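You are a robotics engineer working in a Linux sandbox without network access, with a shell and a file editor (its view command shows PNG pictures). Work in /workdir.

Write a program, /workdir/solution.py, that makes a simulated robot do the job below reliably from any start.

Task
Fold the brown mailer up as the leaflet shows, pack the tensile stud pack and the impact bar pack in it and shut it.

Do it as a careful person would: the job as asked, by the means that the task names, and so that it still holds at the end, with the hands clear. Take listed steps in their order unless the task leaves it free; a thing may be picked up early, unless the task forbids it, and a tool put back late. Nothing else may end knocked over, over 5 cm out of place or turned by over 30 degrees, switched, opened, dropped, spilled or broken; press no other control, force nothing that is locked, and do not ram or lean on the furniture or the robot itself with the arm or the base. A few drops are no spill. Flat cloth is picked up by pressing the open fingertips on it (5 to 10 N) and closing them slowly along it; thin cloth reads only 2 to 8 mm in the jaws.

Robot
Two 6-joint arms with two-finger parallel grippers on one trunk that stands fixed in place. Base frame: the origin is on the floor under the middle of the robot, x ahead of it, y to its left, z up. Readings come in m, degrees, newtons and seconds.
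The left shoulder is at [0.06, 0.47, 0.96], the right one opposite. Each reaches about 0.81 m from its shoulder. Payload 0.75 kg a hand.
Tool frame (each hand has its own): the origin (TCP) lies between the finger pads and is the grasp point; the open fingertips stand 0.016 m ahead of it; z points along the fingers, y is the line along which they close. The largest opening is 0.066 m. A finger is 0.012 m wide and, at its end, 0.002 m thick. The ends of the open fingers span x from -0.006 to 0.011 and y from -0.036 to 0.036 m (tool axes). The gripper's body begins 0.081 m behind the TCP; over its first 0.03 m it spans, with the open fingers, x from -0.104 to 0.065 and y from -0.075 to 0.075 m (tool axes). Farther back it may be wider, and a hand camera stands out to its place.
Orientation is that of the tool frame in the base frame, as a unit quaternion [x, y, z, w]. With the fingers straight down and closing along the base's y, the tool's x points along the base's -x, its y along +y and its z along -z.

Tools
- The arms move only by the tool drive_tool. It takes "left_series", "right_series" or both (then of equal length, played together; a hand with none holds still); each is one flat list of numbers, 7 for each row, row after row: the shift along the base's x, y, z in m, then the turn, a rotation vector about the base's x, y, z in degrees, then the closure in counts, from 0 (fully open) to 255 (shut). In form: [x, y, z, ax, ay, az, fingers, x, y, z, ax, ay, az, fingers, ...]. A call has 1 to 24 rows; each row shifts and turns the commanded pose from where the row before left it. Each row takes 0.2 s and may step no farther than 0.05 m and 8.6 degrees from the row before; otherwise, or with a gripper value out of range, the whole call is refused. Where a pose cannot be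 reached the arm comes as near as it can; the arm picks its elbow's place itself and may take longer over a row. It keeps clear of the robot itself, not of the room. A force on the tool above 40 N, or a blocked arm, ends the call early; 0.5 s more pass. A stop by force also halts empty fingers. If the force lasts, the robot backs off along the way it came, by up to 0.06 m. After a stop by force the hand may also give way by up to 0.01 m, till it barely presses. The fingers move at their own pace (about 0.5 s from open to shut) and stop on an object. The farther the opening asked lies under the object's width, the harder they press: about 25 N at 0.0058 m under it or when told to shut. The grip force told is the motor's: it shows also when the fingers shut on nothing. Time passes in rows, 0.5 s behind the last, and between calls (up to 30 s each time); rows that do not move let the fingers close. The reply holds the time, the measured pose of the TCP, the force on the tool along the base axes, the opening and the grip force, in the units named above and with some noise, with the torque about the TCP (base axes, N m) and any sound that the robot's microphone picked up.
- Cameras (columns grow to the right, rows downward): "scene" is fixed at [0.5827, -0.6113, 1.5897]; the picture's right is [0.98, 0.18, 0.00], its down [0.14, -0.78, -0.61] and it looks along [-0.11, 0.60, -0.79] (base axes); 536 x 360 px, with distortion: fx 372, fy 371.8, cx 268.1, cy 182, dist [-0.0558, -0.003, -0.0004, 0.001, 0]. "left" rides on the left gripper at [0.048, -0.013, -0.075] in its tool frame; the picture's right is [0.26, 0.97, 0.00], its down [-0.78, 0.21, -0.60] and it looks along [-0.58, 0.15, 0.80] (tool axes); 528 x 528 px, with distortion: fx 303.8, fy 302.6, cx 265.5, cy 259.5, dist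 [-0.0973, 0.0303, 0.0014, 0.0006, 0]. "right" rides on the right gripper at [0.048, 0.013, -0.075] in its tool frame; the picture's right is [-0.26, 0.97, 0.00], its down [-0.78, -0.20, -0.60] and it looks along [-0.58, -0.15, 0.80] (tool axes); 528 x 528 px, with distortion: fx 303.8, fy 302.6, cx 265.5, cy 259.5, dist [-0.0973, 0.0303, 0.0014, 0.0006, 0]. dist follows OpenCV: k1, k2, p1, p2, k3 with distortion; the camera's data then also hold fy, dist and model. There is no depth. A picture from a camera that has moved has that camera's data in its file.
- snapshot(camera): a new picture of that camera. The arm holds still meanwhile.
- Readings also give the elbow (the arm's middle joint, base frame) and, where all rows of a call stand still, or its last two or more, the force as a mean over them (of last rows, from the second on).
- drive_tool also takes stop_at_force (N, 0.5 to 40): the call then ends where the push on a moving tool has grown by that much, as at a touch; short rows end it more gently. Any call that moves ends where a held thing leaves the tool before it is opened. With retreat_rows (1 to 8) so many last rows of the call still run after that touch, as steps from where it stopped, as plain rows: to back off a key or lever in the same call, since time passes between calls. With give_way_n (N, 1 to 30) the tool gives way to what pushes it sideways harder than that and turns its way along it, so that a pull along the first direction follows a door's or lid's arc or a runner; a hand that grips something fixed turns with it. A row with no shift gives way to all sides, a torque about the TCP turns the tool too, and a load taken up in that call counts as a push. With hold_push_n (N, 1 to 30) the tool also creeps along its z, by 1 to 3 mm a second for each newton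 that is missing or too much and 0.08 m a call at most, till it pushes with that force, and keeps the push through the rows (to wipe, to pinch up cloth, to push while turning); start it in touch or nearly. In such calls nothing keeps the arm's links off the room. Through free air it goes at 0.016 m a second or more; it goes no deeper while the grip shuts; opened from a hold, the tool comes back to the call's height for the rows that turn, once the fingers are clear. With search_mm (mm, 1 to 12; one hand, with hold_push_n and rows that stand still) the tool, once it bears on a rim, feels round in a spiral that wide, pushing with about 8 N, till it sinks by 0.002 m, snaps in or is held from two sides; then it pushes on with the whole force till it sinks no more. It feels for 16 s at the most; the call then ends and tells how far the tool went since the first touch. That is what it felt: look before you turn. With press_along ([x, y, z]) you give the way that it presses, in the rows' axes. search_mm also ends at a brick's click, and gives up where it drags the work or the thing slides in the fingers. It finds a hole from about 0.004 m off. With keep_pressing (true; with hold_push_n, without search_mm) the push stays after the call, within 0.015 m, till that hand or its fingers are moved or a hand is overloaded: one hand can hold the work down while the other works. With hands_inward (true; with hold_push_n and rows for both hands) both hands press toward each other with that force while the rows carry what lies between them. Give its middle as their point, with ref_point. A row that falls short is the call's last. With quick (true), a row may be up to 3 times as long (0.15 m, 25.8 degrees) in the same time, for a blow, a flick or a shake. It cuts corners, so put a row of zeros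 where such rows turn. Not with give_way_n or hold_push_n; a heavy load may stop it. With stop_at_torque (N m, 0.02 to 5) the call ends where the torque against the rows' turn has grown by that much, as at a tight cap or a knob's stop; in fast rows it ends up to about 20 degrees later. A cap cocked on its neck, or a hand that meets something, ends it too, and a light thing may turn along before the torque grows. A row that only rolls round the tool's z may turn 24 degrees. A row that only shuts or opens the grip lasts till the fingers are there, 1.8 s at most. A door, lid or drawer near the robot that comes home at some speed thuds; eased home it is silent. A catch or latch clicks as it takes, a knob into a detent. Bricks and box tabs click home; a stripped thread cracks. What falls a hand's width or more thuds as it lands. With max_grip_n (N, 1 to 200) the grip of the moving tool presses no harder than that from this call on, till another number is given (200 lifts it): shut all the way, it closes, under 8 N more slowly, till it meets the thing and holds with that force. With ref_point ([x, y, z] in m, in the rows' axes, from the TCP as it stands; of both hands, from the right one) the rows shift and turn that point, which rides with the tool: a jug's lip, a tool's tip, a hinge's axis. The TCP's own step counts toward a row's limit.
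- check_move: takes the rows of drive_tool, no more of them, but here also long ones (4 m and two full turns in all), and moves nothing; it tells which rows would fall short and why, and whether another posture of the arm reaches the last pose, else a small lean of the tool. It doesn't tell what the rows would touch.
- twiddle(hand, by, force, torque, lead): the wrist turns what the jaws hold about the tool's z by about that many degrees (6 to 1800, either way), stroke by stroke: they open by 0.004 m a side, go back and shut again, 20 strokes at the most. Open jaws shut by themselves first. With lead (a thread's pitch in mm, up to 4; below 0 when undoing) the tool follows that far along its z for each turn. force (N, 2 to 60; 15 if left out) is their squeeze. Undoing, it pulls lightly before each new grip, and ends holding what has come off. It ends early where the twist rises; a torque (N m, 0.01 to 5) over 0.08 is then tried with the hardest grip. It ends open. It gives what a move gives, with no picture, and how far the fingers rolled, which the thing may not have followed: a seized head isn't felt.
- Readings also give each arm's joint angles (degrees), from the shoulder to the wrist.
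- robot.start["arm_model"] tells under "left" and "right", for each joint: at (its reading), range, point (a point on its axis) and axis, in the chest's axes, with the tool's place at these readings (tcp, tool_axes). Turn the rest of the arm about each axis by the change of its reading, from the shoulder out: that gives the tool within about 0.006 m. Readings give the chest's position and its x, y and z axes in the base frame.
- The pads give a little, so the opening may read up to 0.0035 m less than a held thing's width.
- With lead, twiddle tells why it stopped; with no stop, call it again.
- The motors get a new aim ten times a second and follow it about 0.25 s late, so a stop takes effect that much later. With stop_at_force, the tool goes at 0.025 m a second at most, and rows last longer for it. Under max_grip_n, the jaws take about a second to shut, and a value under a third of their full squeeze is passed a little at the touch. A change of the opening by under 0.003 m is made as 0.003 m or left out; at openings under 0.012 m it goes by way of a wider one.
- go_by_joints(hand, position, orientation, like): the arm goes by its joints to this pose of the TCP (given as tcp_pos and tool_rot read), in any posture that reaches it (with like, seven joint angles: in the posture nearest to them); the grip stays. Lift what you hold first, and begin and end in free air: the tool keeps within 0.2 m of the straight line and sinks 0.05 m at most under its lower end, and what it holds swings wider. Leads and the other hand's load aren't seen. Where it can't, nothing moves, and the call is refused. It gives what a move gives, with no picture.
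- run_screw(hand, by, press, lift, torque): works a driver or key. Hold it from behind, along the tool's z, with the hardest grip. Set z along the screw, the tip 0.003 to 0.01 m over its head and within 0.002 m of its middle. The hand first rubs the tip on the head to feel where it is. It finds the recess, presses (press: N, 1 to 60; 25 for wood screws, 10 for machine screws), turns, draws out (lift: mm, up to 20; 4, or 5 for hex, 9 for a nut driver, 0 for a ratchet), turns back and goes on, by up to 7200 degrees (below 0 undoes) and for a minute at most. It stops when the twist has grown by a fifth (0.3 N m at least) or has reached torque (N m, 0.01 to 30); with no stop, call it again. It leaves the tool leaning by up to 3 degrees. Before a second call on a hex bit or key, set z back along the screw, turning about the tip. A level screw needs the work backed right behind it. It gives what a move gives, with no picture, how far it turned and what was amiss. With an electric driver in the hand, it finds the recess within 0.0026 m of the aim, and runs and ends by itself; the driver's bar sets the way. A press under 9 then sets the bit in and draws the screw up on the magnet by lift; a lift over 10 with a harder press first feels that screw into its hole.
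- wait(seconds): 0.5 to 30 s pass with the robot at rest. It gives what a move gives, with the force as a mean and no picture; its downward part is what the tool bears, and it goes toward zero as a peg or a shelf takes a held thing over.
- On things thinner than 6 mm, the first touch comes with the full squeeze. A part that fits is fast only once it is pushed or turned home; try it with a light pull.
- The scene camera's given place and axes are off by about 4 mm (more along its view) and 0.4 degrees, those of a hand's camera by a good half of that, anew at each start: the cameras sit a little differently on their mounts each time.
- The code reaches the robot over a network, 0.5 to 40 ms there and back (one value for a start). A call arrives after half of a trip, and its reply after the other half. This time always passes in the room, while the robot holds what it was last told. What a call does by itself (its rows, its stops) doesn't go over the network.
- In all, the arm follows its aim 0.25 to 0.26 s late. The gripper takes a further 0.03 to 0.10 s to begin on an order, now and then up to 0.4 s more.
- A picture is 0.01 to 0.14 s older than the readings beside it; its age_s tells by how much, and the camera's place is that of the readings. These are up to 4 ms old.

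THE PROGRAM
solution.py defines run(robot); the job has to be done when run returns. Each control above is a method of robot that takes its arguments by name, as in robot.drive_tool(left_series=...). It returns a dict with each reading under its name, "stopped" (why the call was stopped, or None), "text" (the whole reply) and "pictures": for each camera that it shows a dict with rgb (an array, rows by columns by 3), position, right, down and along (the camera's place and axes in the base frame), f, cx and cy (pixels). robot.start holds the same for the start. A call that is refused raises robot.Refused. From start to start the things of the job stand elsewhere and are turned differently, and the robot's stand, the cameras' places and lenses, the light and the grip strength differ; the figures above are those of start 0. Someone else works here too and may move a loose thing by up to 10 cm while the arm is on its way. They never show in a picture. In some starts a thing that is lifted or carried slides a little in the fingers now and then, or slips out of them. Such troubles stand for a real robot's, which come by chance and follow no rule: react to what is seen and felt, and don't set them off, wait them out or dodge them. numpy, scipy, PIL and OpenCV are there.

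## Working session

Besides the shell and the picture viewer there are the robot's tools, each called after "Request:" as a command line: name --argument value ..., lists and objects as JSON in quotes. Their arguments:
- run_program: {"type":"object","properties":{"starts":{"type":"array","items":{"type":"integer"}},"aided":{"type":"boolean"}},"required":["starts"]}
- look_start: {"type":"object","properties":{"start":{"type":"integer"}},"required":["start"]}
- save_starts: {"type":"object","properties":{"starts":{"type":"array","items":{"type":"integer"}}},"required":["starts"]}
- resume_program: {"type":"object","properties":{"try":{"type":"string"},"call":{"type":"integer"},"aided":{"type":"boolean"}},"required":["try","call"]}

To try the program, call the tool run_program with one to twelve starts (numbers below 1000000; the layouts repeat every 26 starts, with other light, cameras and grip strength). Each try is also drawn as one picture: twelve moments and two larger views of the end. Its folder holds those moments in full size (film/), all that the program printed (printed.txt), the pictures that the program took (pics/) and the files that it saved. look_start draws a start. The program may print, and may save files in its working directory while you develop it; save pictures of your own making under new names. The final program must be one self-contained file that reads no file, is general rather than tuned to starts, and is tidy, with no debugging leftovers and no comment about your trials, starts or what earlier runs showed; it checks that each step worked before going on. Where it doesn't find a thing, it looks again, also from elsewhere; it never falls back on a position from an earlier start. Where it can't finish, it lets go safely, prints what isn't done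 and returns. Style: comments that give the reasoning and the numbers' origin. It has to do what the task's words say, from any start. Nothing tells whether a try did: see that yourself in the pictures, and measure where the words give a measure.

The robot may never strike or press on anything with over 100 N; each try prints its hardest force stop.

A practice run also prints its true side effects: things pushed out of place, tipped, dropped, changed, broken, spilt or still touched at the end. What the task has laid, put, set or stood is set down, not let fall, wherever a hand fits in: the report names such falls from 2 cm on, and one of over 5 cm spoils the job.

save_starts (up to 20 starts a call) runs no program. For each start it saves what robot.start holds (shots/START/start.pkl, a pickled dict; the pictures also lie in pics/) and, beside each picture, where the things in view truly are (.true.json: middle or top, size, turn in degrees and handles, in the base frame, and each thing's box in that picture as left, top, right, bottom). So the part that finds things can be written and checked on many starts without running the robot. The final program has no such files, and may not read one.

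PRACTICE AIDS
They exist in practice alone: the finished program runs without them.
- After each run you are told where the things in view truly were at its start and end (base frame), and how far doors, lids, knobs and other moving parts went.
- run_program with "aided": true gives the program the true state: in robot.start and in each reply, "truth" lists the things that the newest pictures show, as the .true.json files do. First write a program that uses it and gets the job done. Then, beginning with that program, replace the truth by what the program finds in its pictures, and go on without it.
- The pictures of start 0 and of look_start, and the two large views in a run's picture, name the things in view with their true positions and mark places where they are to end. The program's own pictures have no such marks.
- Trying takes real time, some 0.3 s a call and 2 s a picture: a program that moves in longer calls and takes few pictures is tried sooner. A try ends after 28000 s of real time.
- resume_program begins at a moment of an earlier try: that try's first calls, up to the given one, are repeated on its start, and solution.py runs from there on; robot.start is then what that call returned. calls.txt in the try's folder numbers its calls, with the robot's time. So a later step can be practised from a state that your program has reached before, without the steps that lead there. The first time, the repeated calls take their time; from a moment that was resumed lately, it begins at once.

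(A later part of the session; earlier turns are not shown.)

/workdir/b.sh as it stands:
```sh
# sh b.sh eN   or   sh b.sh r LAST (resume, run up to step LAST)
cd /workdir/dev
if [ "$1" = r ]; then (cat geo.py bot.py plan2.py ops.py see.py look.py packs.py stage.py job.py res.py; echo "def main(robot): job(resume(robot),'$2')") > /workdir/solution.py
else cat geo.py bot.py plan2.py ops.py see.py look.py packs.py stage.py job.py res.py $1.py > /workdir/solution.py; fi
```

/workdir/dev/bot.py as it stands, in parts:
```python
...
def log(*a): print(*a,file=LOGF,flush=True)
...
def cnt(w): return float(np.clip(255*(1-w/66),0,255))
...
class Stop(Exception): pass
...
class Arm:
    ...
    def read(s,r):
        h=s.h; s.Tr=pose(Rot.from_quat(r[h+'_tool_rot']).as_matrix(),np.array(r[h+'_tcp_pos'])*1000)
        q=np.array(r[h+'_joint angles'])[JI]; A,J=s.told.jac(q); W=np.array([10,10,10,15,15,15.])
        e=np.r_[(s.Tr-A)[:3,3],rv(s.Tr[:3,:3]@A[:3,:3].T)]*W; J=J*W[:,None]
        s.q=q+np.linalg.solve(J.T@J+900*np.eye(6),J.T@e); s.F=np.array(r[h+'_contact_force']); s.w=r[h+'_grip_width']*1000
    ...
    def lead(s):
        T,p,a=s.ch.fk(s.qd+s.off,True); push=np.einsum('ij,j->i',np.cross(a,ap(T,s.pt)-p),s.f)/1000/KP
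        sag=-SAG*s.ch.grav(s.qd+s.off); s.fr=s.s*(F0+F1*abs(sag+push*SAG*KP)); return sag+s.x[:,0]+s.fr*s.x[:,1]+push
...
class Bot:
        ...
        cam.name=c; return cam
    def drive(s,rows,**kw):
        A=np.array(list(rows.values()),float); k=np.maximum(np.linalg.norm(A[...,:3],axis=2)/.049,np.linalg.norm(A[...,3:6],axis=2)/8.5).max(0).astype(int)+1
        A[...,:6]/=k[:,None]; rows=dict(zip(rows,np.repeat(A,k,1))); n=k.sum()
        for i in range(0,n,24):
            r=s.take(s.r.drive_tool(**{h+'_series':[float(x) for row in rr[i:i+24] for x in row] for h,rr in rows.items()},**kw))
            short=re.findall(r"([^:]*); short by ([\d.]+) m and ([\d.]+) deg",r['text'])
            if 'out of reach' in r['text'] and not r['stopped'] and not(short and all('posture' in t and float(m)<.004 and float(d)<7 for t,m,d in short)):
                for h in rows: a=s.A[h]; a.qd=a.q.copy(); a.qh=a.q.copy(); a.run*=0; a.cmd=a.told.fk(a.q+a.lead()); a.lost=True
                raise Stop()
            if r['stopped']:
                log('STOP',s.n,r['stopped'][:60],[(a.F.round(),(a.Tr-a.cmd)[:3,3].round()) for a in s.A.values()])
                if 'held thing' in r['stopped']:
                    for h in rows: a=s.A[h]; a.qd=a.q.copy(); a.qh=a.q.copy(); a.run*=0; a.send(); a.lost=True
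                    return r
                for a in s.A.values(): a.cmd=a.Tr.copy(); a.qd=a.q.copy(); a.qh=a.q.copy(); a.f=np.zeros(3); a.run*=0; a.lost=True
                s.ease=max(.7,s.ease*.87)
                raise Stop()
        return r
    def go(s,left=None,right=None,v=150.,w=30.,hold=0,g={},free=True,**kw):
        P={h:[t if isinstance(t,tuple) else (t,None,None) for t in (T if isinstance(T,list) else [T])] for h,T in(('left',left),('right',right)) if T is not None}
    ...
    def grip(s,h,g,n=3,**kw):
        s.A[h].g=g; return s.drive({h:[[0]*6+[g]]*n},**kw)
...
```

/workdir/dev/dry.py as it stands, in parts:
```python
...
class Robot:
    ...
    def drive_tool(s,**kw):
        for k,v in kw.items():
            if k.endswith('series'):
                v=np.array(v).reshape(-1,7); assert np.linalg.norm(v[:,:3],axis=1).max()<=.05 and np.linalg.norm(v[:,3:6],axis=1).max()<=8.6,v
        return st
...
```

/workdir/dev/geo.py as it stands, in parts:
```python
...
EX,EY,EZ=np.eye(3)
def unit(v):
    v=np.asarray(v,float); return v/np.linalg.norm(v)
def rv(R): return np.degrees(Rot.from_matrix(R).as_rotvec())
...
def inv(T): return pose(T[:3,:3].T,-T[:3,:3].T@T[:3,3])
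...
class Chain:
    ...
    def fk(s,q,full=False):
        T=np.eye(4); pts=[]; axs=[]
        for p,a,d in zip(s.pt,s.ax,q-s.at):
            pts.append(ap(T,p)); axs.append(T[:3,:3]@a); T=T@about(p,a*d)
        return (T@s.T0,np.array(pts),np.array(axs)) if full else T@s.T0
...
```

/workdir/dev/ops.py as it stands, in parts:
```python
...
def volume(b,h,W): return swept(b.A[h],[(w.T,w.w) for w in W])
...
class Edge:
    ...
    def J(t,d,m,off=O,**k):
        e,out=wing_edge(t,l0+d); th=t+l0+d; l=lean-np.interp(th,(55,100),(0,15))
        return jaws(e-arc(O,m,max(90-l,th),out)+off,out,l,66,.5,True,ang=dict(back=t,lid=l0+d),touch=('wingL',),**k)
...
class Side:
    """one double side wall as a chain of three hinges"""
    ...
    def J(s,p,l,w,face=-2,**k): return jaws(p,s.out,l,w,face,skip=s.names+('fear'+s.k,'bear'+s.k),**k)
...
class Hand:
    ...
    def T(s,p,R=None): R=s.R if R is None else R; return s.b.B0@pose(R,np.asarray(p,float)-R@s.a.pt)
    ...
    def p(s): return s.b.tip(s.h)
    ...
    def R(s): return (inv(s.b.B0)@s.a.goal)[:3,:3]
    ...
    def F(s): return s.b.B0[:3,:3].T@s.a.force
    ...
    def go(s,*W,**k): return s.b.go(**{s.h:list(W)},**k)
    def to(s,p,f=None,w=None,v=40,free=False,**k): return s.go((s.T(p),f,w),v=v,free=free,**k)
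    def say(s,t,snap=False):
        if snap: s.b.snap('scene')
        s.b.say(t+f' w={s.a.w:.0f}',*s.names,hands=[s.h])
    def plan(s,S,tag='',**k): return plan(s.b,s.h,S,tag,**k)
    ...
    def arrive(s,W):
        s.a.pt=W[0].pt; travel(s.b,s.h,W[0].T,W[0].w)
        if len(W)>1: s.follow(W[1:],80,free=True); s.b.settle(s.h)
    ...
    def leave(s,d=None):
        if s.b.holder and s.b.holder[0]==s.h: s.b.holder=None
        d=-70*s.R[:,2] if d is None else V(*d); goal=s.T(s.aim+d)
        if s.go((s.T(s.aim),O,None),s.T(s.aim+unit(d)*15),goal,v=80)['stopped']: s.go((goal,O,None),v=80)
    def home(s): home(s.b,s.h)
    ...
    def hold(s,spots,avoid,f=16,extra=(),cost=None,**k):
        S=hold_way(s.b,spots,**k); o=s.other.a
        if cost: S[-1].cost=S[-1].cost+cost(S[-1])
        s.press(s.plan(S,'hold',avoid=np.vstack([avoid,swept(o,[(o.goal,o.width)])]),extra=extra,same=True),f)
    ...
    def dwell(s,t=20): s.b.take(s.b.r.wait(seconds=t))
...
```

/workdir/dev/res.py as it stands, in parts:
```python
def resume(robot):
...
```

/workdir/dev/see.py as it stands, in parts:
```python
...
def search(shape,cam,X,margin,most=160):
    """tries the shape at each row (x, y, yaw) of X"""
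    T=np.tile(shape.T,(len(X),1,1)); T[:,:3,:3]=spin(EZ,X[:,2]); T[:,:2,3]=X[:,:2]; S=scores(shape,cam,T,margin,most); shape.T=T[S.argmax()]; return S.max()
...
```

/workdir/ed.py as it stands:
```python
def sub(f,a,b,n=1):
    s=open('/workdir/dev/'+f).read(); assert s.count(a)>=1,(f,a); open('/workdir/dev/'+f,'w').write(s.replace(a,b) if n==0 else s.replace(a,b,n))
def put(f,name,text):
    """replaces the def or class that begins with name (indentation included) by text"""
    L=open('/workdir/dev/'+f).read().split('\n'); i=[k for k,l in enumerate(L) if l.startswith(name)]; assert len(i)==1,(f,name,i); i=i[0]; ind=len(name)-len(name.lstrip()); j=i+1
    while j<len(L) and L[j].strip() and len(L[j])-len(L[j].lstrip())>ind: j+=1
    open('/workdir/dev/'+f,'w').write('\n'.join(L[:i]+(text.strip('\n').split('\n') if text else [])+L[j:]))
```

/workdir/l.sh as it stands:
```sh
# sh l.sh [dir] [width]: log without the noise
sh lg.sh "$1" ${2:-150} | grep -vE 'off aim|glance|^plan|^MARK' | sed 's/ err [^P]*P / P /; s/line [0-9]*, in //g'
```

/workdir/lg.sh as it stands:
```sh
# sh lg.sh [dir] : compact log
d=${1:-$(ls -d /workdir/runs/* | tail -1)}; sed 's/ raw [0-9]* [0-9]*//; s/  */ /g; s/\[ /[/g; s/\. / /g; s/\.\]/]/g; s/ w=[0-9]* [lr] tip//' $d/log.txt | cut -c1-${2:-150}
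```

Request:
resume_program --try "100_start55" --call 540 --aided true

```text
start 55: the program ran to its end; ended at 1066 s after 12 calls; force stops 0; side effects: none; picture: runs/102_start55/film.png
truly, at the start (base frame, m): brown mailer middle [0.346, 0.182, 0.741], turned -46.0 degrees; tensile stud pack middle [0.524, -0.091, 0.756], turned 135.0 degrees; brown mailer inside top [0.349, 0.185, 0.743], turned -46.0 degrees; impact bar pack middle [0.591, -0.023, 0.756], turned 135.0 degrees; brown mailer back wall middle [0.412, 0.245, 0.741], turned to -0.0 degrees (shut 90.0, open 0.0); brown mailer left outer wall middle [0.257, 0.275, 0.741], turned to 0.0 degrees (shut 90.0, open 0.0); brown mailer left back ear middle [0.326, 0.333, 0.741], turned to 0.0 degrees (shut 90.0, open 0.0); brown mailer front wall middle [0.28, 0.12, 0.741], turned to 0.0 degrees (shut 90.0, open 0.0); brown mailer left wall top middle [0.235, 0.299, 0.741], turned to 0.0 degrees (shut 90.0, open 0.0); brown mailer lid middle [0.476, 0.307, 0.741], turned to -0.0 degrees (shut 90.0, open 0.0); brown mailer right back ear middle [0.495, 0.155, 0.741], turned to 0.0 degrees (shut 90.0, open 0.0); brown mailer right outer wall middle [0.434, 0.089, 0.741], turned to 0.0 degrees (shut 90.0, open 0.0); brown mailer left front ear middle [0.196, 0.209, 0.741], turned to -0.0 degrees (shut 90.0, open 0.0); brown mailer left lid wing middle [0.402, 0.386, 0.741], turned to 0.0 degrees (shut 90.0, open 0.0); brown mailer left inner wall middle [0.213, 0.322, 0.741], turned to 0.0 degrees (shut 90.0, open 0.0); brown mailer right wall top middle [0.456, 0.066, 0.741], turned to 0.0 degrees (shut 90.0, open 0.0)
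truly, at the end (base frame, m): brown mailer middle [0.351, 0.118, 0.741], turned -90.0 degrees; tensile stud pack middle [0.583, -0.201, 0.748], turned -160.0 degrees; brown mailer inside top [0.355, 0.118, 0.743], turned -90.0 degrees; impact bar pack middle [0.541, -0.124, 0.756], turned -80.0 degrees; brown mailer right inner wall middle [0.352, 0.027, 0.774], turned to 108.8 degrees (shut 90.0, open 0.0); brown mailer right outer wall middle [0.352, 0.02, 0.771], turned to 89.8 degrees (shut 90.0, open 0.0); brown mailer right wall top middle [0.352, 0.023, 0.802], turned to 69.7 degrees (shut 90.0, open 0.0); brown mailer right front ear middle [0.315, 0.023, 0.772], turned to 89.6 degrees (shut 90.0, open 0.0); brown mailer right back ear middle [0.389, 0.023, 0.773], turned to 89.5 degrees (shut 90.0, open 0.0); brown mailer front wall middle [0.287, 0.118, 0.771], turned to 84.9 degrees (shut 90.0, open 0.0); brown mailer back wall middle [0.416, 0.119, 0.771], turned to 83.4 degrees (shut 90.0, open 0.0); brown mailer right lid wing middle [0.446, 0.01, 0.856], turned to 1.1 degrees (shut 90.0, open 0.0); brown mailer lid middle [0.445, 0.119, 0.854], turned to -18.9 degrees (shut 90.0, open 0.0); brown mailer left lid wing middle [0.444, 0.228, 0.856], turned to 1.2 degrees (shut 90.0, open 0.0); brown mailer left front ear middle [0.313, 0.212, 0.772], turned to 91.3 degrees (shut 90.0, open 0.0); brown mailer left back ear middle [0.388, 0.213, 0.773], turned to 90.5 degrees (shut 90.0, open 0.0)
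truly, parts that move: brown mailer back wall turns from 90 (shut) to 0 (open) degrees: -0 at the start, -0 to 145.9 on the way, 83.4 at the end; brown mailer left outer wall turns from 90 (shut) to 0 (open) degrees: 0 at the start, 0 to 0.3 on the way, 0 at the end; brown mailer left back ear turns from 90 (shut) to 0 (open) degrees: 0 at the start, -27.1 to 152.6 on the way, 90.5 at the end; brown mailer front wall turns from 90 (shut) to 0 (open) degrees: 0 at the start, 0 to 143.5 on the way, 84.9 at the end; brown mailer left wall top turns from 90 (shut) to 0 (open) degrees: 0 at the start, 0 to 0.1 on the way, 0.1 at the end; brown mailer lid turns from 90 (shut) to 0 (open) degrees: -0 at the start, -38.3 to 13.1 on the way, -18.9 at the end; brown mailer right back ear turns from 90 (shut) to 0 (open) degrees: 0 at the start, -12.7 to 149.9 on the way, 89.5 at the end; brown mailer right outer wall turns from 90 (shut) to 0 (open) degrees: 0 at the start, 0 to 90.4 on the way, 89.8 at the end
```

```bash
cd /workdir; sh lg.sh "" 200 | sed 's/ box \[[^]]*\] [-0-9.]* / /'
```

```text
RESUME /workdir/runs/100_start55/state_540.pkl 0.42
plan squeeze right 0 {}
546 shut 8.4 21.7 [94.7 -0.1 17 ] err [-0.3 -0.1 -1 ] P [0.3 -0 -1 ] 0 outerR=89.9 topR=70.1 innerR=109.9 front=84.9 back=83.3
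547 light 8.4 22.1 [94.6 0 17 ] err [-0.4 0 -1 ] P [0.6 -0.2 -0.6] 0 outerR=89.9 topR=70.1 innerR=109.9 front=84.9 back=83.3
548 slide 8.4 22.5 [94.3 0.1 17.1] err [-0.4 0.2 5.1] P [-0.3 0.2 -7.7] 0 outerR=90.0 topR=70.1 innerR=110.0 front=84.9 back=83.3
549 slide 8.4 22.4 [94.3 0.2 17 ] err [-0.5 0.3 5 ] P [0.1 -0.1 -10.7] 0 outerR=89.9 topR=70.3 innerR=109.8 front=84.9 back=83.3
550 slide 8.4 22.2 [94.2 0.1 16.9] err [-0.5 0.2 4.9] P [0.6 -0.4 -13.8] 0 outerR=89.9 topR=70.7 innerR=109.4 front=84.9 back=83.3
551 slide 8.4 23.0 [94.3 0.1 16.9] err [-0.5 0.2 4.9] P [0.1 -0.1 -17.8] 0 outerR=89.9 topR=71.4 innerR=108.7 front=84.9 back=83.3
 ODD 552 ["right hand out of reach, approached as far as the arm can: row 1 (row 1: the arm can't take that pose from this posture; short by 0.0 m and 5.0 degrees)"]
552 loose 15.4 0.1 [93.6 0.6 16.8] err [-1.1 0.8 4.9] P [1.6 -1 -17 ] 0 outerR=89.8 topR=69.7 innerR=108.8 front=84.9 back=83.4
```

```bash
cd /workdir; ls runs/102_start55/film runs/102_start55/pics | tail -32; python3 -c "
import cv2; im=cv2.imread('/workdir/runs/102_start55/film.png'); print(im.shape); h=im.shape[0]; cv2.imwrite('/workdir/view/m.png',im[int(h*.55):])"
```

```text
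runs/102_start55/film:
00_0s.png
01_44s.png
02_86s.png
03_111s.png
04_161s.png
05_227s.png
06_319s.png
07_467s.png
08_683s.png
09_815s.png
10_952s.png
11_1066s.png

runs/102_start55/pics:
594_scene.json
594_scene.png
(1000, 1280, 3)
```

View /workdir/view/m.png

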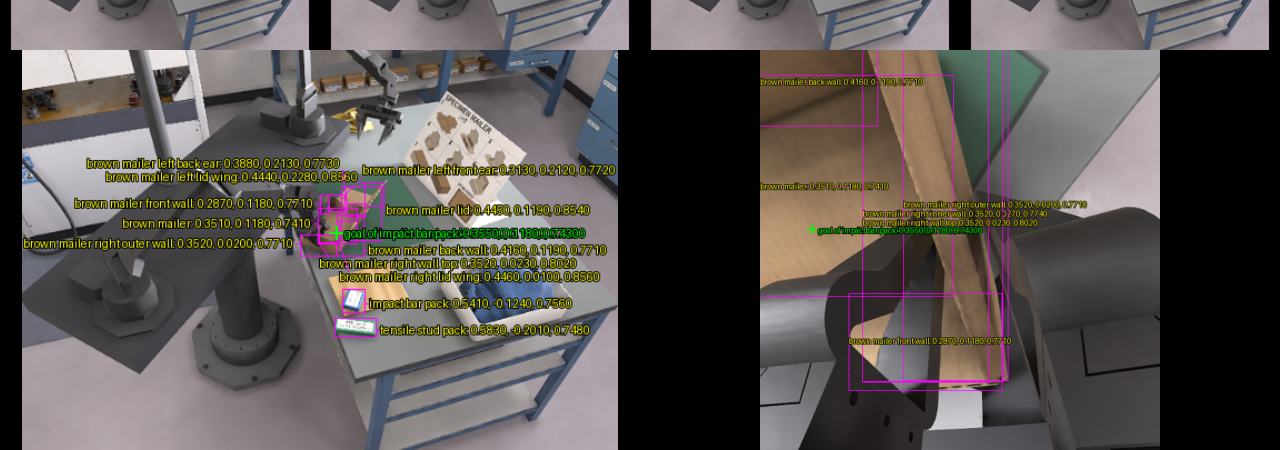

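```bash
cd /workdir; cat > dev/e58.py <<'E'
def main(robot):
    b=resume(robot); k='R'; s=Hand(b,'right'); D=Side(k); s.names=D.names+('front','back'); o=s.other
    W=s.plan([D.J(D.out*95+EZ*z,0,38,0.) for z in(95,60,20)],'squeeze',same=True,avoid=()); s.arrive(W)
    def st(t): s.say(t+f' {s.a.w:.1f} {b.last_r[s.h+"_grip_force"]} tilt {rv((inv(b.B0)@s.a.T)[:3,:3]@s.R.T).round(1)}')
    take=b.take
    def tk(r,n=1): b.last_r=r if 'left_tcp_pos' in r else b.last_r; return take(r,n)
    b.take=tk
    b.grip(s.h,cnt(15),3); st('15'); b.grip(s.h,cnt(8),3); st('8'); p=s.p
    for f in(5,10,14):
        s.to(p*[1,1,0]+EZ*max(s.p[2]-5,3),f=-EZ*f,v=15,hold=2); st('slide')
    b.grip(s.h,cnt(15),2); st('loose'); s.dwell(1); st('wait'); s.to(p,f=O); st('up')
    b.grip(s.h,255,6,max_grip_n=6); st('6N')
    for f in(5,10,14):
        s.to(p*[1,1,0]+EZ*max(s.p[2]-5,3),f=-EZ*f,v=15,hold=2); st('slide')
    b.grip(s.h,cnt(15),2); st('loose')
E
sh b.sh e58
```

```text
(no output)
```

Request:
resume_program --try "100_start55" --call 540 --aided true

```text
start 55: the program ran to its end; ended at 1076 s after 17 calls; force stops 0; side effects: none; picture: runs/103_start55/film.png
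truly, at the start (base frame, m): brown mailer middle [0.346, 0.182, 0.741], turned -46.0 degrees; tensile stud pack middle [0.524, -0.091, 0.756], turned 135.0 degrees; brown mailer inside top [0.349, 0.185, 0.743], turned -46.0 degrees; impact bar pack middle [0.591, -0.023, 0.756], turned 135.0 degrees; brown mailer back wall middle [0.412, 0.245, 0.741], turned to -0.0 degrees (shut 90.0, open 0.0); brown mailer left outer wall middle [0.257, 0.275, 0.741], turned to 0.0 degrees (shut 90.0, open 0.0); brown mailer left back ear middle [0.326, 0.333, 0.741], turned to 0.0 degrees (shut 90.0, open 0.0); brown mailer front wall middle [0.28, 0.12, 0.741], turned to 0.0 degrees (shut 90.0, open 0.0); brown mailer left wall top middle [0.235, 0.299, 0.741], turned to 0.0 degrees (shut 90.0, open 0.0); brown mailer lid middle [0.476, 0.307, 0.741], turned to -0.0 degrees (shut 90.0, open 0.0); brown mailer right back ear middle [0.495, 0.155, 0.741], turned to 0.0 degrees (shut 90.0, open 0.0); brown mailer right outer wall middle [0.434, 0.089, 0.741], turned to 0.0 degrees (shut 90.0, open 0.0); brown mailer left front ear middle [0.196, 0.209, 0.741], turned to -0.0 degrees (shut 90.0, open 0.0); brown mailer left lid wing middle [0.402, 0.386, 0.741], turned to 0.0 degrees (shut 90.0, open 0.0); brown mailer left inner wall middle [0.213, 0.322, 0.741], turned to 0.0 degrees (shut 90.0, open 0.0); brown mailer right wall top middle [0.456, 0.066, 0.741], turned to 0.0 degrees (shut 90.0, open 0.0)
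truly, at the end (base frame, m): brown mailer middle [0.349, 0.113, 0.742], turned -90.0 degrees; tensile stud pack middle [0.583, -0.201, 0.748], turned -160.0 degrees; brown mailer inside top [0.353, 0.113, 0.743], turned -90.0 degrees; impact bar pack middle [0.541, -0.124, 0.756], turned -80.0 degrees; brown mailer right outer wall middle [0.349, 0.015, 0.771], turned to 89.6 degrees (shut 90.0, open 0.0); brown mailer right inner wall middle [0.349, 0.022, 0.773], turned to 98.0 degrees (shut 90.0, open 0.0); brown mailer right front ear middle [0.314, 0.018, 0.771], turned to 89.5 degrees (shut 90.0, open 0.0); brown mailer right wall top middle [0.349, 0.018, 0.801], turned to 81.2 degrees (shut 90.0, open 0.0); brown mailer right back ear middle [0.384, 0.018, 0.771], turned to 89.5 degrees (shut 90.0, open 0.0); brown mailer front wall middle [0.286, 0.113, 0.771], turned to 87.7 degrees (shut 90.0, open 0.0); brown mailer back wall middle [0.411, 0.113, 0.771], turned to 87.8 degrees (shut 90.0, open 0.0); brown mailer right lid wing middle [0.434, 0.005, 0.858], turned to 1.1 degrees (shut 90.0, open 0.0); brown mailer lid middle [0.434, 0.113, 0.856], turned to -18.8 degrees (shut 90.0, open 0.0); brown mailer left lid wing middle [0.434, 0.222, 0.858], turned to 1.2 degrees (shut 90.0, open 0.0); brown mailer left front ear middle [0.313, 0.208, 0.771], turned to 91.1 degrees (shut 90.0, open 0.0); brown mailer left back ear middle [0.384, 0.208, 0.771], turned to 90.4 degrees (shut 90.0, open 0.0)
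truly, parts that move: brown mailer back wall turns from 90 (shut) to 0 (open) degrees: -0 at the start, -0 to 87.8 on the way, 87.8 at the end; brown mailer left outer wall turns from 90 (shut) to 0 (open) degrees: 0 at the start, 0 to 0 on the way, 0 at the end; brown mailer left back ear turns from 90 (shut) to 0 (open) degrees: 0 at the start, 0 to 90.5 on the way, 90.4 at the end; brown mailer front wall turns from 90 (shut) to 0 (open) degrees: 0 at the start, 0 to 87.7 on the way, 87.7 at the end; brown mailer left wall top turns from 90 (shut) to 0 (open) degrees: 0 at the start, 0 to 0 on the way, 0 at the end; brown mailer lid turns from 90 (shut) to 0 (open) degrees: -0 at the start, -18.9 to -0 on the way, -18.8 at the end; brown mailer right back ear turns from 90 (shut) to 0 (open) degrees: 0 at the start, 0 to 89.6 on the way, 89.5 at the end; brown mailer right outer wall turns from 90 (shut) to 0 (open) degrees: 0 at the start, 0 to 89.9 on the way, 89.6 at the end
```

```bash
cd /workdir; sh lg.sh "" 200 | sed 's/ box \[[^]]*\] [-0-9.]* / /'
```

```text
RESUME /workdir/runs/100_start55/state_540.pkl 0.42
plan squeeze right 0 {}
545 15 14.9 0.4 tilt [-0.1 -0.3 -0.2] [96.2 0.1 18.2] err [1.2 0.1 -1.8] P [-0.8 0.3 -0.1] 0 outerR=89.8 topR=69.5 innerR=108.8 front=84.9 back=83.3
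546 8 9.1 5.6 tilt [0 -0.3 -0.1] [96.3 0.2 17.8] err [1.3 0.2 -2.2] P [0.2 -0.3 0.7] 0 outerR=89.9 topR=70.9 innerR=109.2 front=84.9 back=83.3
547 slide 9.1 6.9 tilt [0.1 0.4 0 ] [96 0.6 13.6] err [-0.3 0.4 0.8] P [2.8 -1.7 -2.2] 0 outerR=89.9 topR=78.9 innerR=101.4 front=84.9 back=83.7
 ODD 548 ['heard: click, click']
548 slide 9.1 6.5 tilt [-0.6 0.2 -0.3] [97.4 -1.4 6.7] err [1.1 -1.6 -1.9] P [1.8 -1.1 -3.7] 0 outerR=89.7 topR=80.4 innerR=100.0 front=87.1 back=87.1
549 slide 9.1 6.6 tilt [-0.6 0.2 -0.4] [97.7 -1.7 1 ] err [1.3 -1.9 -2 ] P [1.9 -1.2 -7.3] 0 outerR=89.7 topR=80.4 innerR=99.9 front=87.5 back=87.4
 ODD 550 ["right hand out of reach, approached as far as the arm can: row 1 (row 1: the arm can't take that pose from this posture; short by 0.0 m and 3.0 degrees)"]
550 loose 15.1 0.1 tilt [-0.5 0.5 -0.3] [96.8 -0.8 1.2] err [0.5 -1.1 -1.8] P [3.4 -2.2 -6.5] 0 outerR=89.6 topR=80.4 innerR=98.8 front=87.6 back=87.6
551 wait 15.1 0.1 tilt [-0.5 0.4 -0.3] [97 -1 1.1] err [0.6 -1.2 -1.9] P [3.5 -2.2 -6.3] 0 outerR=89.6 topR=80.4 innerR=98.8 front=87.6 back=87.6
552 up 15.1 0.1 tilt [1.5 2.7 -0.1] [97 1.5 18 ] err [0.6 1.2 0.2] P [26.5 -16.4 24.1] 0 outerR=89.6 topR=80.5 innerR=98.8 front=87.7 back=87.7
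553 6N 9.1 8.0 tilt [1.4 2.7 0.1] [98.1 0.6 18.9] err [1.7 0.4 1.1] P [27.7 -17.1 26 ] 1 outerR=89.7 topR=81.1 innerR=99.3 front=87.7 back=87.7
554 slide 9.1 8.1 tilt [1.5 2.8 -0 ] [97.6 0.8 18 ] err [1.2 0.6 4.1] P [26.5 -16.3 18.3] 0 outerR=89.7 topR=81.1 innerR=99.3 front=87.7 back=87.7
555 slide 9.6 6.1 tilt [1.3 2.9 -0.2] [97.6 0.5 11.9] err [1.2 0.3 -1.2] P [29.3 -18.1 19.2] 0 outerR=89.7 topR=81.2 innerR=99.2 front=87.7 back=87.7
556 slide 9.1 5.3 tilt [0.7 2.3 -0.4] [100.2 -1.9 0.7] err [3.9 -2.1 -6.1] P [27.6 -16.9 18.4] 0 outerR=89.6 topR=81.4 innerR=99.0 front=87.7 back=87.8
557 loose 15.1 0.1 tilt [0.8 2.5 -0.3] [99.4 -1.4 1.1] err [3 -1.6 -5.8] P [29.2 -17.9 19.1] 0 outerR=89.6 topR=81.2 innerR=98.0 front=87.7 back=87.8
```

```bash
cd /workdir; grep -hE 'ODD|held thing' runs/100_*/log.txt | grep -v heard | cut -c1-230; sh lg.sh runs/100_start54 200 | awk '/===== sideL 0/,/===== sideL 2/' | grep -vE 'glance|landed|push|eased' | sed 's/line [0-9]*, in //g; s/ box \[[^]]*\]//' | cut -c1-190 | tail -32;  sh lg.sh runs/100_start53 200 | awk '/===== sideL 0/,/ down /' | cut -c1-150
```

```text
STOP 525 stopped in row 1 (right hand): the held thing left the tool; [(array([-1.,  0.,  0.]), array([ 4., -2.,  4.])), (array([ 0.,  0., -1.]), array([ -6.,  -3., -24.]))]
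STOP 530 stopped in row 1 (left hand): the held thing left the tool;  [(array([-3.,  3.,  1.]), array([ -5.,   2., -11.])), (array([-2., -3.,  1.]), array([ 9.,  7., 13.]))]
  ODD 531 ['right hand out of reach, approached as far as the arm can: row 2 (row 2: the arm would meet the other arm; short by 0.024 m and 2.0 degrees)']
  ODD 533 ['left hand out of reach, approached as far as the arm can: row 2 (row 2: the arm would meet the other arm; short by 0.018 m and 1.0 degrees)']
STOP 501 stopped in row 1 (left hand): the held thing left the tool;  [(array([-3.,  4.,  2.]), array([ -3.,  13., -17.])), (array([2., 4., 2.]), array([ 6.,  6., 14.]))]
STOP 662 stopped in row 2 (right hand): the held thing left the tool; [(array([-2.,  1., -1.]), array([ -2.,   5., -15.])), (array([2., 3., 0.]), array([ -4.,   1., -13.]))]
STOP 666 stopped in row 1 (right hand): the held thing left the tool; [(array([-2.,  0., -0.]), array([  9.,  13., -21.])), (array([-2., -2.,  0.]), array([ -3.,  -3., -20.]))]
STOP 671 stopped in row 4 (right hand): the held thing left the tool; [(array([ 7., -4., -1.]), array([  7.,  12., -21.])), (array([-2., -5.,  0.]), array([ 15.,   6., -59.]))]
501 hold [24.2 -0.3 1.6] err [-0.8 -0.3 -0.8] P [-7.2 5.2 -24.3] -85.0 0
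508 pry [-194.3 0.3 48.9] err [3.7 -0.6 -0.1] P [1.9 -1.5 1.9] -85.0 0 outerL=1.7 topL=15.6 innerL=42.5 front=88.0 back=87.8
515 look 0.92 351 err [2.8 -2.7] -0.5 {'innerL': (17, -1), 'innerR': (96, 3)}
plan lift left 2 {}
519 lift [-78.1 -0.3 94 ] err [1.4 -0.3 -0.3] P [-0.9 -1.3 -2.6] -85.0 0 outerL=89.2 topL=9.5 innerL=29.8 front=88.0 back=87.8
525 look 0.93 341 err [3.2 -2.6] -0.7 {'outerL': (42, -1), 'innerL': (18, 2), 'innerR': (96, 3)}
plan roll left 60 {'wrist': 8, 'hands': 5, 'body': 5}
528 top [-74.2 0.9 64.1] err [-1.5 0.9 -0.3] P [-0.4 -1.2 1.4] -85.0 0 outerL=90.4 topL=55.8 innerL=39.2 front=88.0 back=87.9
529 down [-64.9 -1.7 10 ] err [1.1 -1.7 -0 ] P [1.7 1.9 6.9] -85.0 0 outerL=88.9 topL=98.2 innerL=54.1 front=88.0 back=87.9
STOP 530 stopped in row 1 (left hand): the held thing left the tool; [(array([-3., 3., 1]), array([-5., 2., -11])), (array([-2., -3., 1]), array([9., 7., 13]))]
 ODD 531 ['right hand out of reach, approached as far as the arm can: row 2 (row 2: the arm would meet the other arm; short by 0.024 m and 2.0 degrees)']
FAILED <lambda> latch_side roll_side squeeze_side to go go drive
 ODD 533 ['left hand out of reach, approached as far as the arm can: row 2 (row 2: the arm would meet the other arm; short by 0.018 m and 1.0 degrees)']
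withdraw <lambda> latch_side roll_side squeeze_side to go go drive withdraw line 
 either [-5 35]
543 look 0.90 564 err [2.8 -3.2] -0.2 {'fearL': (89, 3), 'outerL': (49, -3), 'topL': (56, -34), 'innerL': (32, 38), 'innerR': (96, 3)}
MARK sideL call 543 t 1022
===== sideL 1
plan pry left 0 {}
plan lift left 2 {}
plan roll left 44 {'wrist': 7, 'body': 5}
plan hold right 21 {'hands': 6, 'body': 1}
552 hold [24.9 0 1.6] err [-0.1 0 -0.8] P [0.3 -0.2 -17.4] -84.0 0
plan roll left 89 {'wrist': 5, 'hands': 6, 'body': 5}
555 top [-64.1 1.8 76.5] err [11.7 1.8 20 ] P [1 5.8 -20.3] -84.0 0 outerL=68.2 topL=79.2 innerL=33.3 front=88.6 back=88.7
STOP 556 stopped in row 7 (left hand): the force on the tool passed i [(array([-0., -2., 5]), array([0., 5., 52])), (array([-2., -3., 3]), array([5., 11., 19]))]
FAILED <lambda> latch_side roll_side follow go go drive
 off aim left 6.4 1.3
 off aim right 18.7 2.1
568 look 0.89 478 err [3.5 -2.4] -0.4 {'outerL': (50, -3), 'topL': (58, -35), 'innerL': (33, 37), 'innerR': (96, 3)}
MARK sideL call 568 t 1058
===== sideL 2
===== sideL 0
plan pry left 1 {}
plan lift left 3 {}
plan roll left 56 {'wrist': 6, 'body': 1}
plan hold right 22 {'hands': 6, 'body': 1}
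552 glance 0.94 297 315 [0.4 0.4] 0.1
555 hold [23.4 0.6 1.4] err [-1.6 0.6 -1 ] P [3.2 -2.1 -15.3] box [-1 -1 -0] -85.0 0
 off aim left 15.4 2.5
 off aim left 12.1 1.8
 off aim left 7.5 1.6
562 landed [-234.4 2.3 -0.1] err [-3.7 2.3 2.3] P [5.7 5.2 -25.7] box [-1 -1 -0] -85.0 0 outerL=0.0 topL=0.1 innerL=-0.0 front=87.9 back=88.0
563 push [-211.5 -0.8 4.1] err [8.7 -0.8 4.2] P [7.9 7.3 -26.1] box [-2 -1 -0] -85.0 0 outerL=-0.0 topL=0.1 innerL=-0.0 front=87.9 back=88.0
564 eased [-200.2 3.3 13.3] err [11.3 4.1 8.4] P [9.2 7.8 -30.9] box [-2 -1 -0] -85.0 0 outerL=-0.0 topL=0.1 innerL=-0.0 front=87.9 back=88.0
565 pry [-171.3 3.8 56.1] err [5.1 0.5 2 ] P [3.9 1.6 -9.5] box [-2 -1 -0] -85.0 0 outerL=-0.0 topL=0.1 innerL=-0.0 front=87.9 back=88.0
571 look 0.88 308 err [1 0.2] 0.2 {'innerL': (0, 0)}
577 landed [-234.3 -0.8 -1.4] err [-3.6 -0.8 1 ] P [3.6 3.1 -14.5] box [-1 -0 -0] -85.0 0 outerL=-0.0 topL=0.1 innerL=-0.0 front=88.0 back=88.0
578 push [-222.1 -1.2 -1.1] err [-1.9 -1.2 0.3] P [12.9 4.7 -14.1] box [-1 -0 -0] -85.0 0 outerL=0.0 topL=0.0 innerL=-0.0 front=88.0 back=88.0
579 eased [-222.1 -1.3 0.6] err [0 -0.1 0.9] P [9.4 1 -1.2] box [-1 -0 -0] -85.0 0 outerL=0.7 topL=0.0 innerL=-0.0 front=88.0 back=88.0
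580 pry [-195.5 -1.6 49.5] err [2.7 -0.3 0.6] P [4 0.2 -3.1] box [-1 -0 -0] -85.0 0 outerL=-0.0 topL=15.5 innerL=42.6 front=88.0 back=88.0
 off aim left 8.3 0.7
587 look 0.92 322 err [0.3 1.1] 0.2 {'innerL': (16, -1)}
plan lift left 2 {}
 off aim left 7.0 1.3
593 lift [-82 3.4 90.4] err [-1.9 3.4 -4.3] P [7.6 2 -12.1] box [-0 -1 -0] -85.0 0 outerL=88.5 topL=9.4 innerL=29.3 front=88.0 back=88.0
 off aim left 11.4 3.4
599 look 0.90 291 err [0.8 1.1] 0.0 {'outerL': (42, 1), 'innerL': (18, -2)}
plan roll left 73 {'wrist': 6, 'hands': 6, 'body': 1}
 off aim left 6.9 1.0
605 top [-78.2 -1.8 63.2] err [-5.4 -1.8 -2.4] P [22.1 14.3 -40.6] box [-1 -1 -0] -85.0 0 outerL=90.5 topL=59.9 innerL=36.8 front=88.0 back=88.0
606 down [-66 -12.9 5.8] err [0 -12.9 -4.2] P [2.6 5.4 47.9] box [-1 -1 -0] -85.0 0 outerL=88.9 topL=98.2 innerL=56.4 front=88.1 back=88.0
```

```bash
cd /workdir; python3 - <<'E'
exec(open('/workdir/ed.py').read())
put('bot.py','    def drive(','''    def drive(s,rows,**kw):
        A=np.array(list(rows.values()),float); k=np.maximum(np.linalg.norm(A[...,:3],axis=2)/.049,np.linalg.norm(A[...,3:6],axis=2)/8.5).max(0).astype(int)+1
        A[...,:6]/=k[:,None]; rows=dict(zip(rows,np.repeat(A,k,1))); i=0
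        while i<k.sum():
            r=s.take(s.r.drive_tool(**{h+'_series':[float(x) for row in rr[i:i+24] for x in row] for h,rr in rows.items()},**kw))
            short=re.findall(r"([^:]*); short by ([\\d.]+) m and ([\\d.]+) deg",r['text'])
            if r['stopped']: log('STOP',s.n,r['stopped'][:60],i,k.sum(),[(a.F.round(),(a.Tr-a.cmd)[:3,3].round()) for a in s.A.values()])
            if 'held thing' in (r['stopped'] or ''): i+=int(re.search(r'row (\\d+)',r['stopped'])[1]); continue
            if r['stopped']:
                for a in s.A.values(): a.cmd=a.Tr.copy(); a.qd=a.q.copy(); a.qh=a.q.copy(); a.f=np.zeros(3); a.run*=0; a.lost=True
                s.ease=max(.7,s.ease*.87); raise Stop()
            for h in rows:
                a=s.A[h]
                if h+' hand out of reach' not in r['text']: continue
                a.lost=True; a.cmd[:3,:3]=a.Tr[:3,:3]
                if not(short and all('posture' in t and float(m)<.004 and float(d)<7 for t,m,d in short)): a.qd=a.q.copy(); a.qh=a.q.copy(); a.run*=0; a.cmd=a.told.fk(a.q+a.lead()); raise Stop()
            i+=24
        return r
''')
sub('ops.py',"        if s.go((s.T(s.aim),O,None),s.T(s.aim+unit(d)*15),goal,v=80)['stopped']: s.go((goal,O,None),v=80)","        s.go((s.T(s.aim),O,None),s.T(s.aim+unit(d)*15),goal,v=80)")
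E
cat > dev/e58.py <<'E'
def main(robot):
    b=resume(robot); k='R'; s=Hand(b,'right'); D=Side(k); s.names=D.names+('front','back'); o=s.other
    W=s.plan([D.J(D.out*95+EZ*z,0,38,0.) for z in(95,60,45)],'squeeze',same=True,avoid=()); o.hold([(-D.sx*x,0,x/30) for x in(0,25,50,65)],volume(b,s.h,W),18); b.holder=None
    for v in(20,60,100):
        s.arrive(W); s.say('at'); b.grip(s.h,cnt(15),3); b.grip(s.h,cnt(8),3); s.to(s.aim+EZ*70,v=v); s.say('out'); s.to(s.aim+EZ*10,w=38); s.say('free')
E
sh b.sh e58
```

```text
(no output)
```

Request:
resume_program --try "100_start55" --call 540 --aided true

```text
start 55: the program ran to its end; ended at 1110 s after 37 calls; force stops 0; side effects: sp mailer is still touched; picture: runs/104_start55/film.png
truly, at the start (base frame, m): brown mailer middle [0.346, 0.182, 0.741], turned -46.0 degrees; tensile stud pack middle [0.524, -0.091, 0.756], turned 135.0 degrees; brown mailer inside top [0.349, 0.185, 0.743], turned -46.0 degrees; impact bar pack middle [0.591, -0.023, 0.756], turned 135.0 degrees; brown mailer back wall middle [0.412, 0.245, 0.741], turned to -0.0 degrees (shut 90.0, open 0.0); brown mailer left outer wall middle [0.257, 0.275, 0.741], turned to 0.0 degrees (shut 90.0, open 0.0); brown mailer left back ear middle [0.326, 0.333, 0.741], turned to 0.0 degrees (shut 90.0, open 0.0); brown mailer front wall middle [0.28, 0.12, 0.741], turned to 0.0 degrees (shut 90.0, open 0.0); brown mailer left wall top middle [0.235, 0.299, 0.741], turned to 0.0 degrees (shut 90.0, open 0.0); brown mailer lid middle [0.476, 0.307, 0.741], turned to -0.0 degrees (shut 90.0, open 0.0); brown mailer right back ear middle [0.495, 0.155, 0.741], turned to 0.0 degrees (shut 90.0, open 0.0); brown mailer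 right outer wall middle [0.434, 0.089, 0.741], turned to 0.0 degrees (shut 90.0, open 0.0); brown mailer left front ear middle [0.196, 0.209, 0.741], turned to -0.0 degrees (shut 90.0, open 0.0); brown mailer left lid wing middle [0.402, 0.386, 0.741], turned to 0.0 degrees (shut 90.0, open 0.0); brown mailer left inner wall middle [0.213, 0.322, 0.741], turned to 0.0 degrees (shut 90.0, open 0.0); brown mailer right wall top middle [0.456, 0.066, 0.741], turned to 0.0 degrees (shut 90.0, open 0.0)
truly, at the end (base frame, m): brown mailer middle [0.346, 0.111, 0.741], turned -90.0 degrees; tensile stud pack middle [0.583, -0.201, 0.748], turned -160.0 degrees; brown mailer inside top [0.35, 0.111, 0.743], turned -90.0 degrees; impact bar pack middle [0.541, -0.124, 0.756], turned -80.0 degrees; brown mailer left front ear middle [0.31, 0.206, 0.772], turned to 91.3 degrees (shut 90.0, open 0.0); brown mailer left back ear middle [0.384, 0.206, 0.773], turned to 90.5 degrees (shut 90.0, open 0.0); brown mailer front wall middle [0.282, 0.111, 0.771], turned to 84.7 degrees (shut 90.0, open 0.0); brown mailer right inner wall middle [0.346, -0.004, 0.799], turned to 58.7 degrees (shut 90.0, open 0.0); brown mailer left outer wall middle [0.347, 0.239, 0.742], turned to 0.3 degrees (shut 90.0, open 0.0); brown mailer back wall middle [0.411, 0.111, 0.771], turned to 83.3 degrees (shut 90.0, open 0.0); brown mailer right lid wing middle [0.441, 0.002, 0.855], turned to 1.1 degrees (shut 90.0, open 0.0); brown mailer right wall top middle [0.346, -0.031, 0.784], turned to 55.9 degrees (shut 90.0, open 0.0); brown mailer right back ear middle [0.384, 0.016, 0.773], turned to 89.7 degrees (shut 90.0, open 0.0); brown mailer right front ear middle [0.309, 0.016, 0.772],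 turned to 89.7 degrees (shut 90.0, open 0.0); brown mailer left wall top middle [0.347, 0.272, 0.742], turned to 0.0 degrees (shut 90.0, open 0.0); brown mailer right outer wall middle [0.346, -0.009, 0.761], turned to 41.4 degrees (shut 90.0, open 0.0)
truly, parts that move: brown mailer back wall turns from 90 (shut) to 0 (open) degrees: -0 at the start, -0 to 84.9 on the way, 83.3 at the end; brown mailer left outer wall turns from 90 (shut) to 0 (open) degrees: 0 at the start, 0 to 9.1 on the way, 0.3 at the end; brown mailer left back ear turns from 90 (shut) to 0 (open) degrees: 0 at the start, 0 to 90.5 on the way, 90.5 at the end; brown mailer front wall turns from 90 (shut) to 0 (open) degrees: 0 at the start, 0 to 85.7 on the way, 84.7 at the end; brown mailer left wall top turns from 90 (shut) to 0 (open) degrees: 0 at the start, 0 to 0.1 on the way, 0 at the end; brown mailer lid turns from 90 (shut) to 0 (open) degrees: -0 at the start, -18.9 to -0 on the way, -18.9 at the end; brown mailer right back ear turns from 90 (shut) to 0 (open) degrees: 0 at the start, 0 to 117.4 on the way, 89.7 at the end; brown mailer right outer wall turns from 90 (shut) to 0 (open) degrees: 0 at the start, 0 to 89.8 on the way, 41.4 at the end
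```

```bash
cd /workdir; sh lg.sh "" 200 ; sh lg.sh runs/100_start53 200 | awk '/ down /,/===== sideL/' | head -30 | cut -c1-130
```

```text
RESUME /workdir/runs/100_start55/state_540.pkl 0.42
plan squeeze right 0 {}
plan hold left 14 {'hands': 18, 'body': 14}
548 glance 0.91 289 319 [0.8 0.3] -0.1
551 hold [-49.4 0.7 0.6] err [0.6 0.7 -1.2] P [-0.4 -0.6 -15.8] box [2 2 -0] -90.0 0
555 at [95.3 -0.7 44.5] err [0.3 -0.7 -0.5] P [-0.1 0.2 -0.3] box [2 1 -0] -90.0 0 outerR=89.8 topR=69.5 innerR=108.6 front=84.9 back=83.3
558 out [97.3 -7.5 74.5] err [2.3 -7.5 -40.5] P [7.5 -4 24.5] box [13 -1 16] -92.0 9 outerR=89.6 topR=66.6 innerR=107.8 front=84.7 back=83.3
559 free [95 -0.6 124.2] err [0 -0.6 -0.8] P [1 -0.6 2.5] box [9 -3 -0] -90.0 0 outerR=51.4 topR=51.4 innerR=62.9 front=84.6 back=83.2
 off aim right 14.9 1.1
 off aim right 15.2 1.4
 off aim right 15.2 1.5
 off aim right 15.1 1.4
564 at [89.6 0.3 59.1] err [-5.4 0.3 14.1] P [-1.4 1.7 -8.9] box [9 -3 -0] -90.0 0 outerR=55.0 topR=59.6 innerR=57.8 front=84.8 back=83.8
567 out [95.9 0.9 114.6] err [0.9 0.9 -0.4] P [-1.5 0.5 0.9] box [9 -3 -0] -90.0 0 outerR=44.9 topR=54.6 innerR=63.6 front=84.7 back=83.3
568 free [95 0.5 124.6] err [-0 0.5 -0.4] P [-1.3 0.5 1.5] box [9 -3 -0] -90.0 0 outerR=44.9 topR=54.6 innerR=63.6 front=84.7 back=83.3
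 off aim right 13.5 0.9
 off aim right 13.9 1.3
 off aim right 13.7 1.4
 off aim right 13.2 1.2
573 at [91.1 0.1 57.6] err [-3.9 0.1 12.6] P [-1.6 1.6 -7.8] box [9 -3 -0] -90.0 0 outerR=47.1 topR=63.2 innerR=57.2 front=85.2 back=84.0
576 out [98.3 2.3 103.5] err [3.3 2.3 -11.5] P [0.8 -1.7 9.1] box [9 -3 -0] -90.0 0 outerR=41.4 topR=55.9 innerR=58.7 front=84.7 back=83.3
577 free [98.1 3 116.1] err [3.1 3 -8.9] P [-1.3 -0.5 6.6] box [9 -3 -0] -90.0 0 outerR=41.4 topR=55.9 innerR=58.7 front=84.7 back=83.3
132 down [471.8 -37 7.2] err [0.4 3.4 2.6] P [0.3 1.3 -2.9] box [-1 0 -0] -55.0 0
 see imp 0 1.00 [542 -260 748] -120.0 0 err [0.3 -0.6 -1.5] 0.1 in box [473 -37 7] -65
move in impact bar pack 3 {} [362 19 751] 5
DONE ready imp {'back': 0, 'lid': 0, 'front': 0}
MARK loosen call 138 t 244
===== loosen 0
position loosen [(285, 135, -46)]
plan shift left 6 {}
plan shift right 1 {}
142 glance 0.94 346 367 [0.3 -0.3] -0.0
158 shift l tip [-128.6 -11.5 3 ] err [0.9 -0.8 0.4] P [-2.2 -4.2 -13.7] r tip [129.3 -3 1.7] err [1.2 -1.6 0.1] P [-1.4 1.2 -14.7
165 look 0.90 608 err [0.5 0.4] 0.4 {}
shifted [1.21 3.86] -3.5594456723698995
position loosen [(285, 135, -46)]
plan shift left 6 {}
plan shift right 1 {}
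168 glance 0.93 422 456 [-0 0.4] -0.1
180 shift l tip [-129.5 17.6 2.6] err [1 -0.4 -0.2] P [-3.6 -4.1 -11.2] r tip [128.5 3.2 1.8] err [1.7 -0.8 0.2] P [-1.1 2.5 -11.9
187 look 0.93 662 err [1.2 0.6] 0.3 {}
shifted [0.47 1.29] -0.702665687020869
front pry 2 75 [75 40 3] mat y -230.0 36
193 glance 0.93 400 431 [-0.6 -0.2] -0.1
196 hold [76.1 41.1 2.7] err [1.1 1.1 -0.1] P [-0.2 -0.2 -19 ] box [-0 0 -0] -47.0 0
200 landed [74.7 -128.1 -3.8] err [-0.3 1.3 -1.4] P [1.3 -2.4 0.7] box [-0 0 -0] -47.0 0 front=0.0 fearR=0.0
201 push [75.2 -126.9 -4.4] err [0.2 -8 -0.6] P [-1.1 14.8 -1.2] box [-0 0 -0] -47.0 0 front=0.0 fearR=0.0
202 eased [75.2 -127.1 -4.7] err [0 -0.2 -1.1] P [2 6.4 10.2] box [-0 0 -0] -47.0 0 front=0.0 fearR=0.0
203 pry [88.2 -99.3 36.9] err [13 16.6 6.7] P [-1.3 0.4 -4.4] box [-0 0 -0] -47.0 0 front=0.0 fearR=0.0
204 more [84.9 -90.5 46.2] err [9.7 9.4 1 ] P [-0.1 -0.4 -0.1] box [-0 0 -0] -47.0 0 front=0.0 fearR=0.0
210 look 0.91 384 err [1.1 -0.3] 0.3 {'front': (0, 0)}
214 landed [77.3 -131.7 -7.4] err [2.3 -2.3 -5 ] P [1.9 -4.6 5.3] box [-1 0 -0] -47.0 0 front=0.0 fearR=0.0
```

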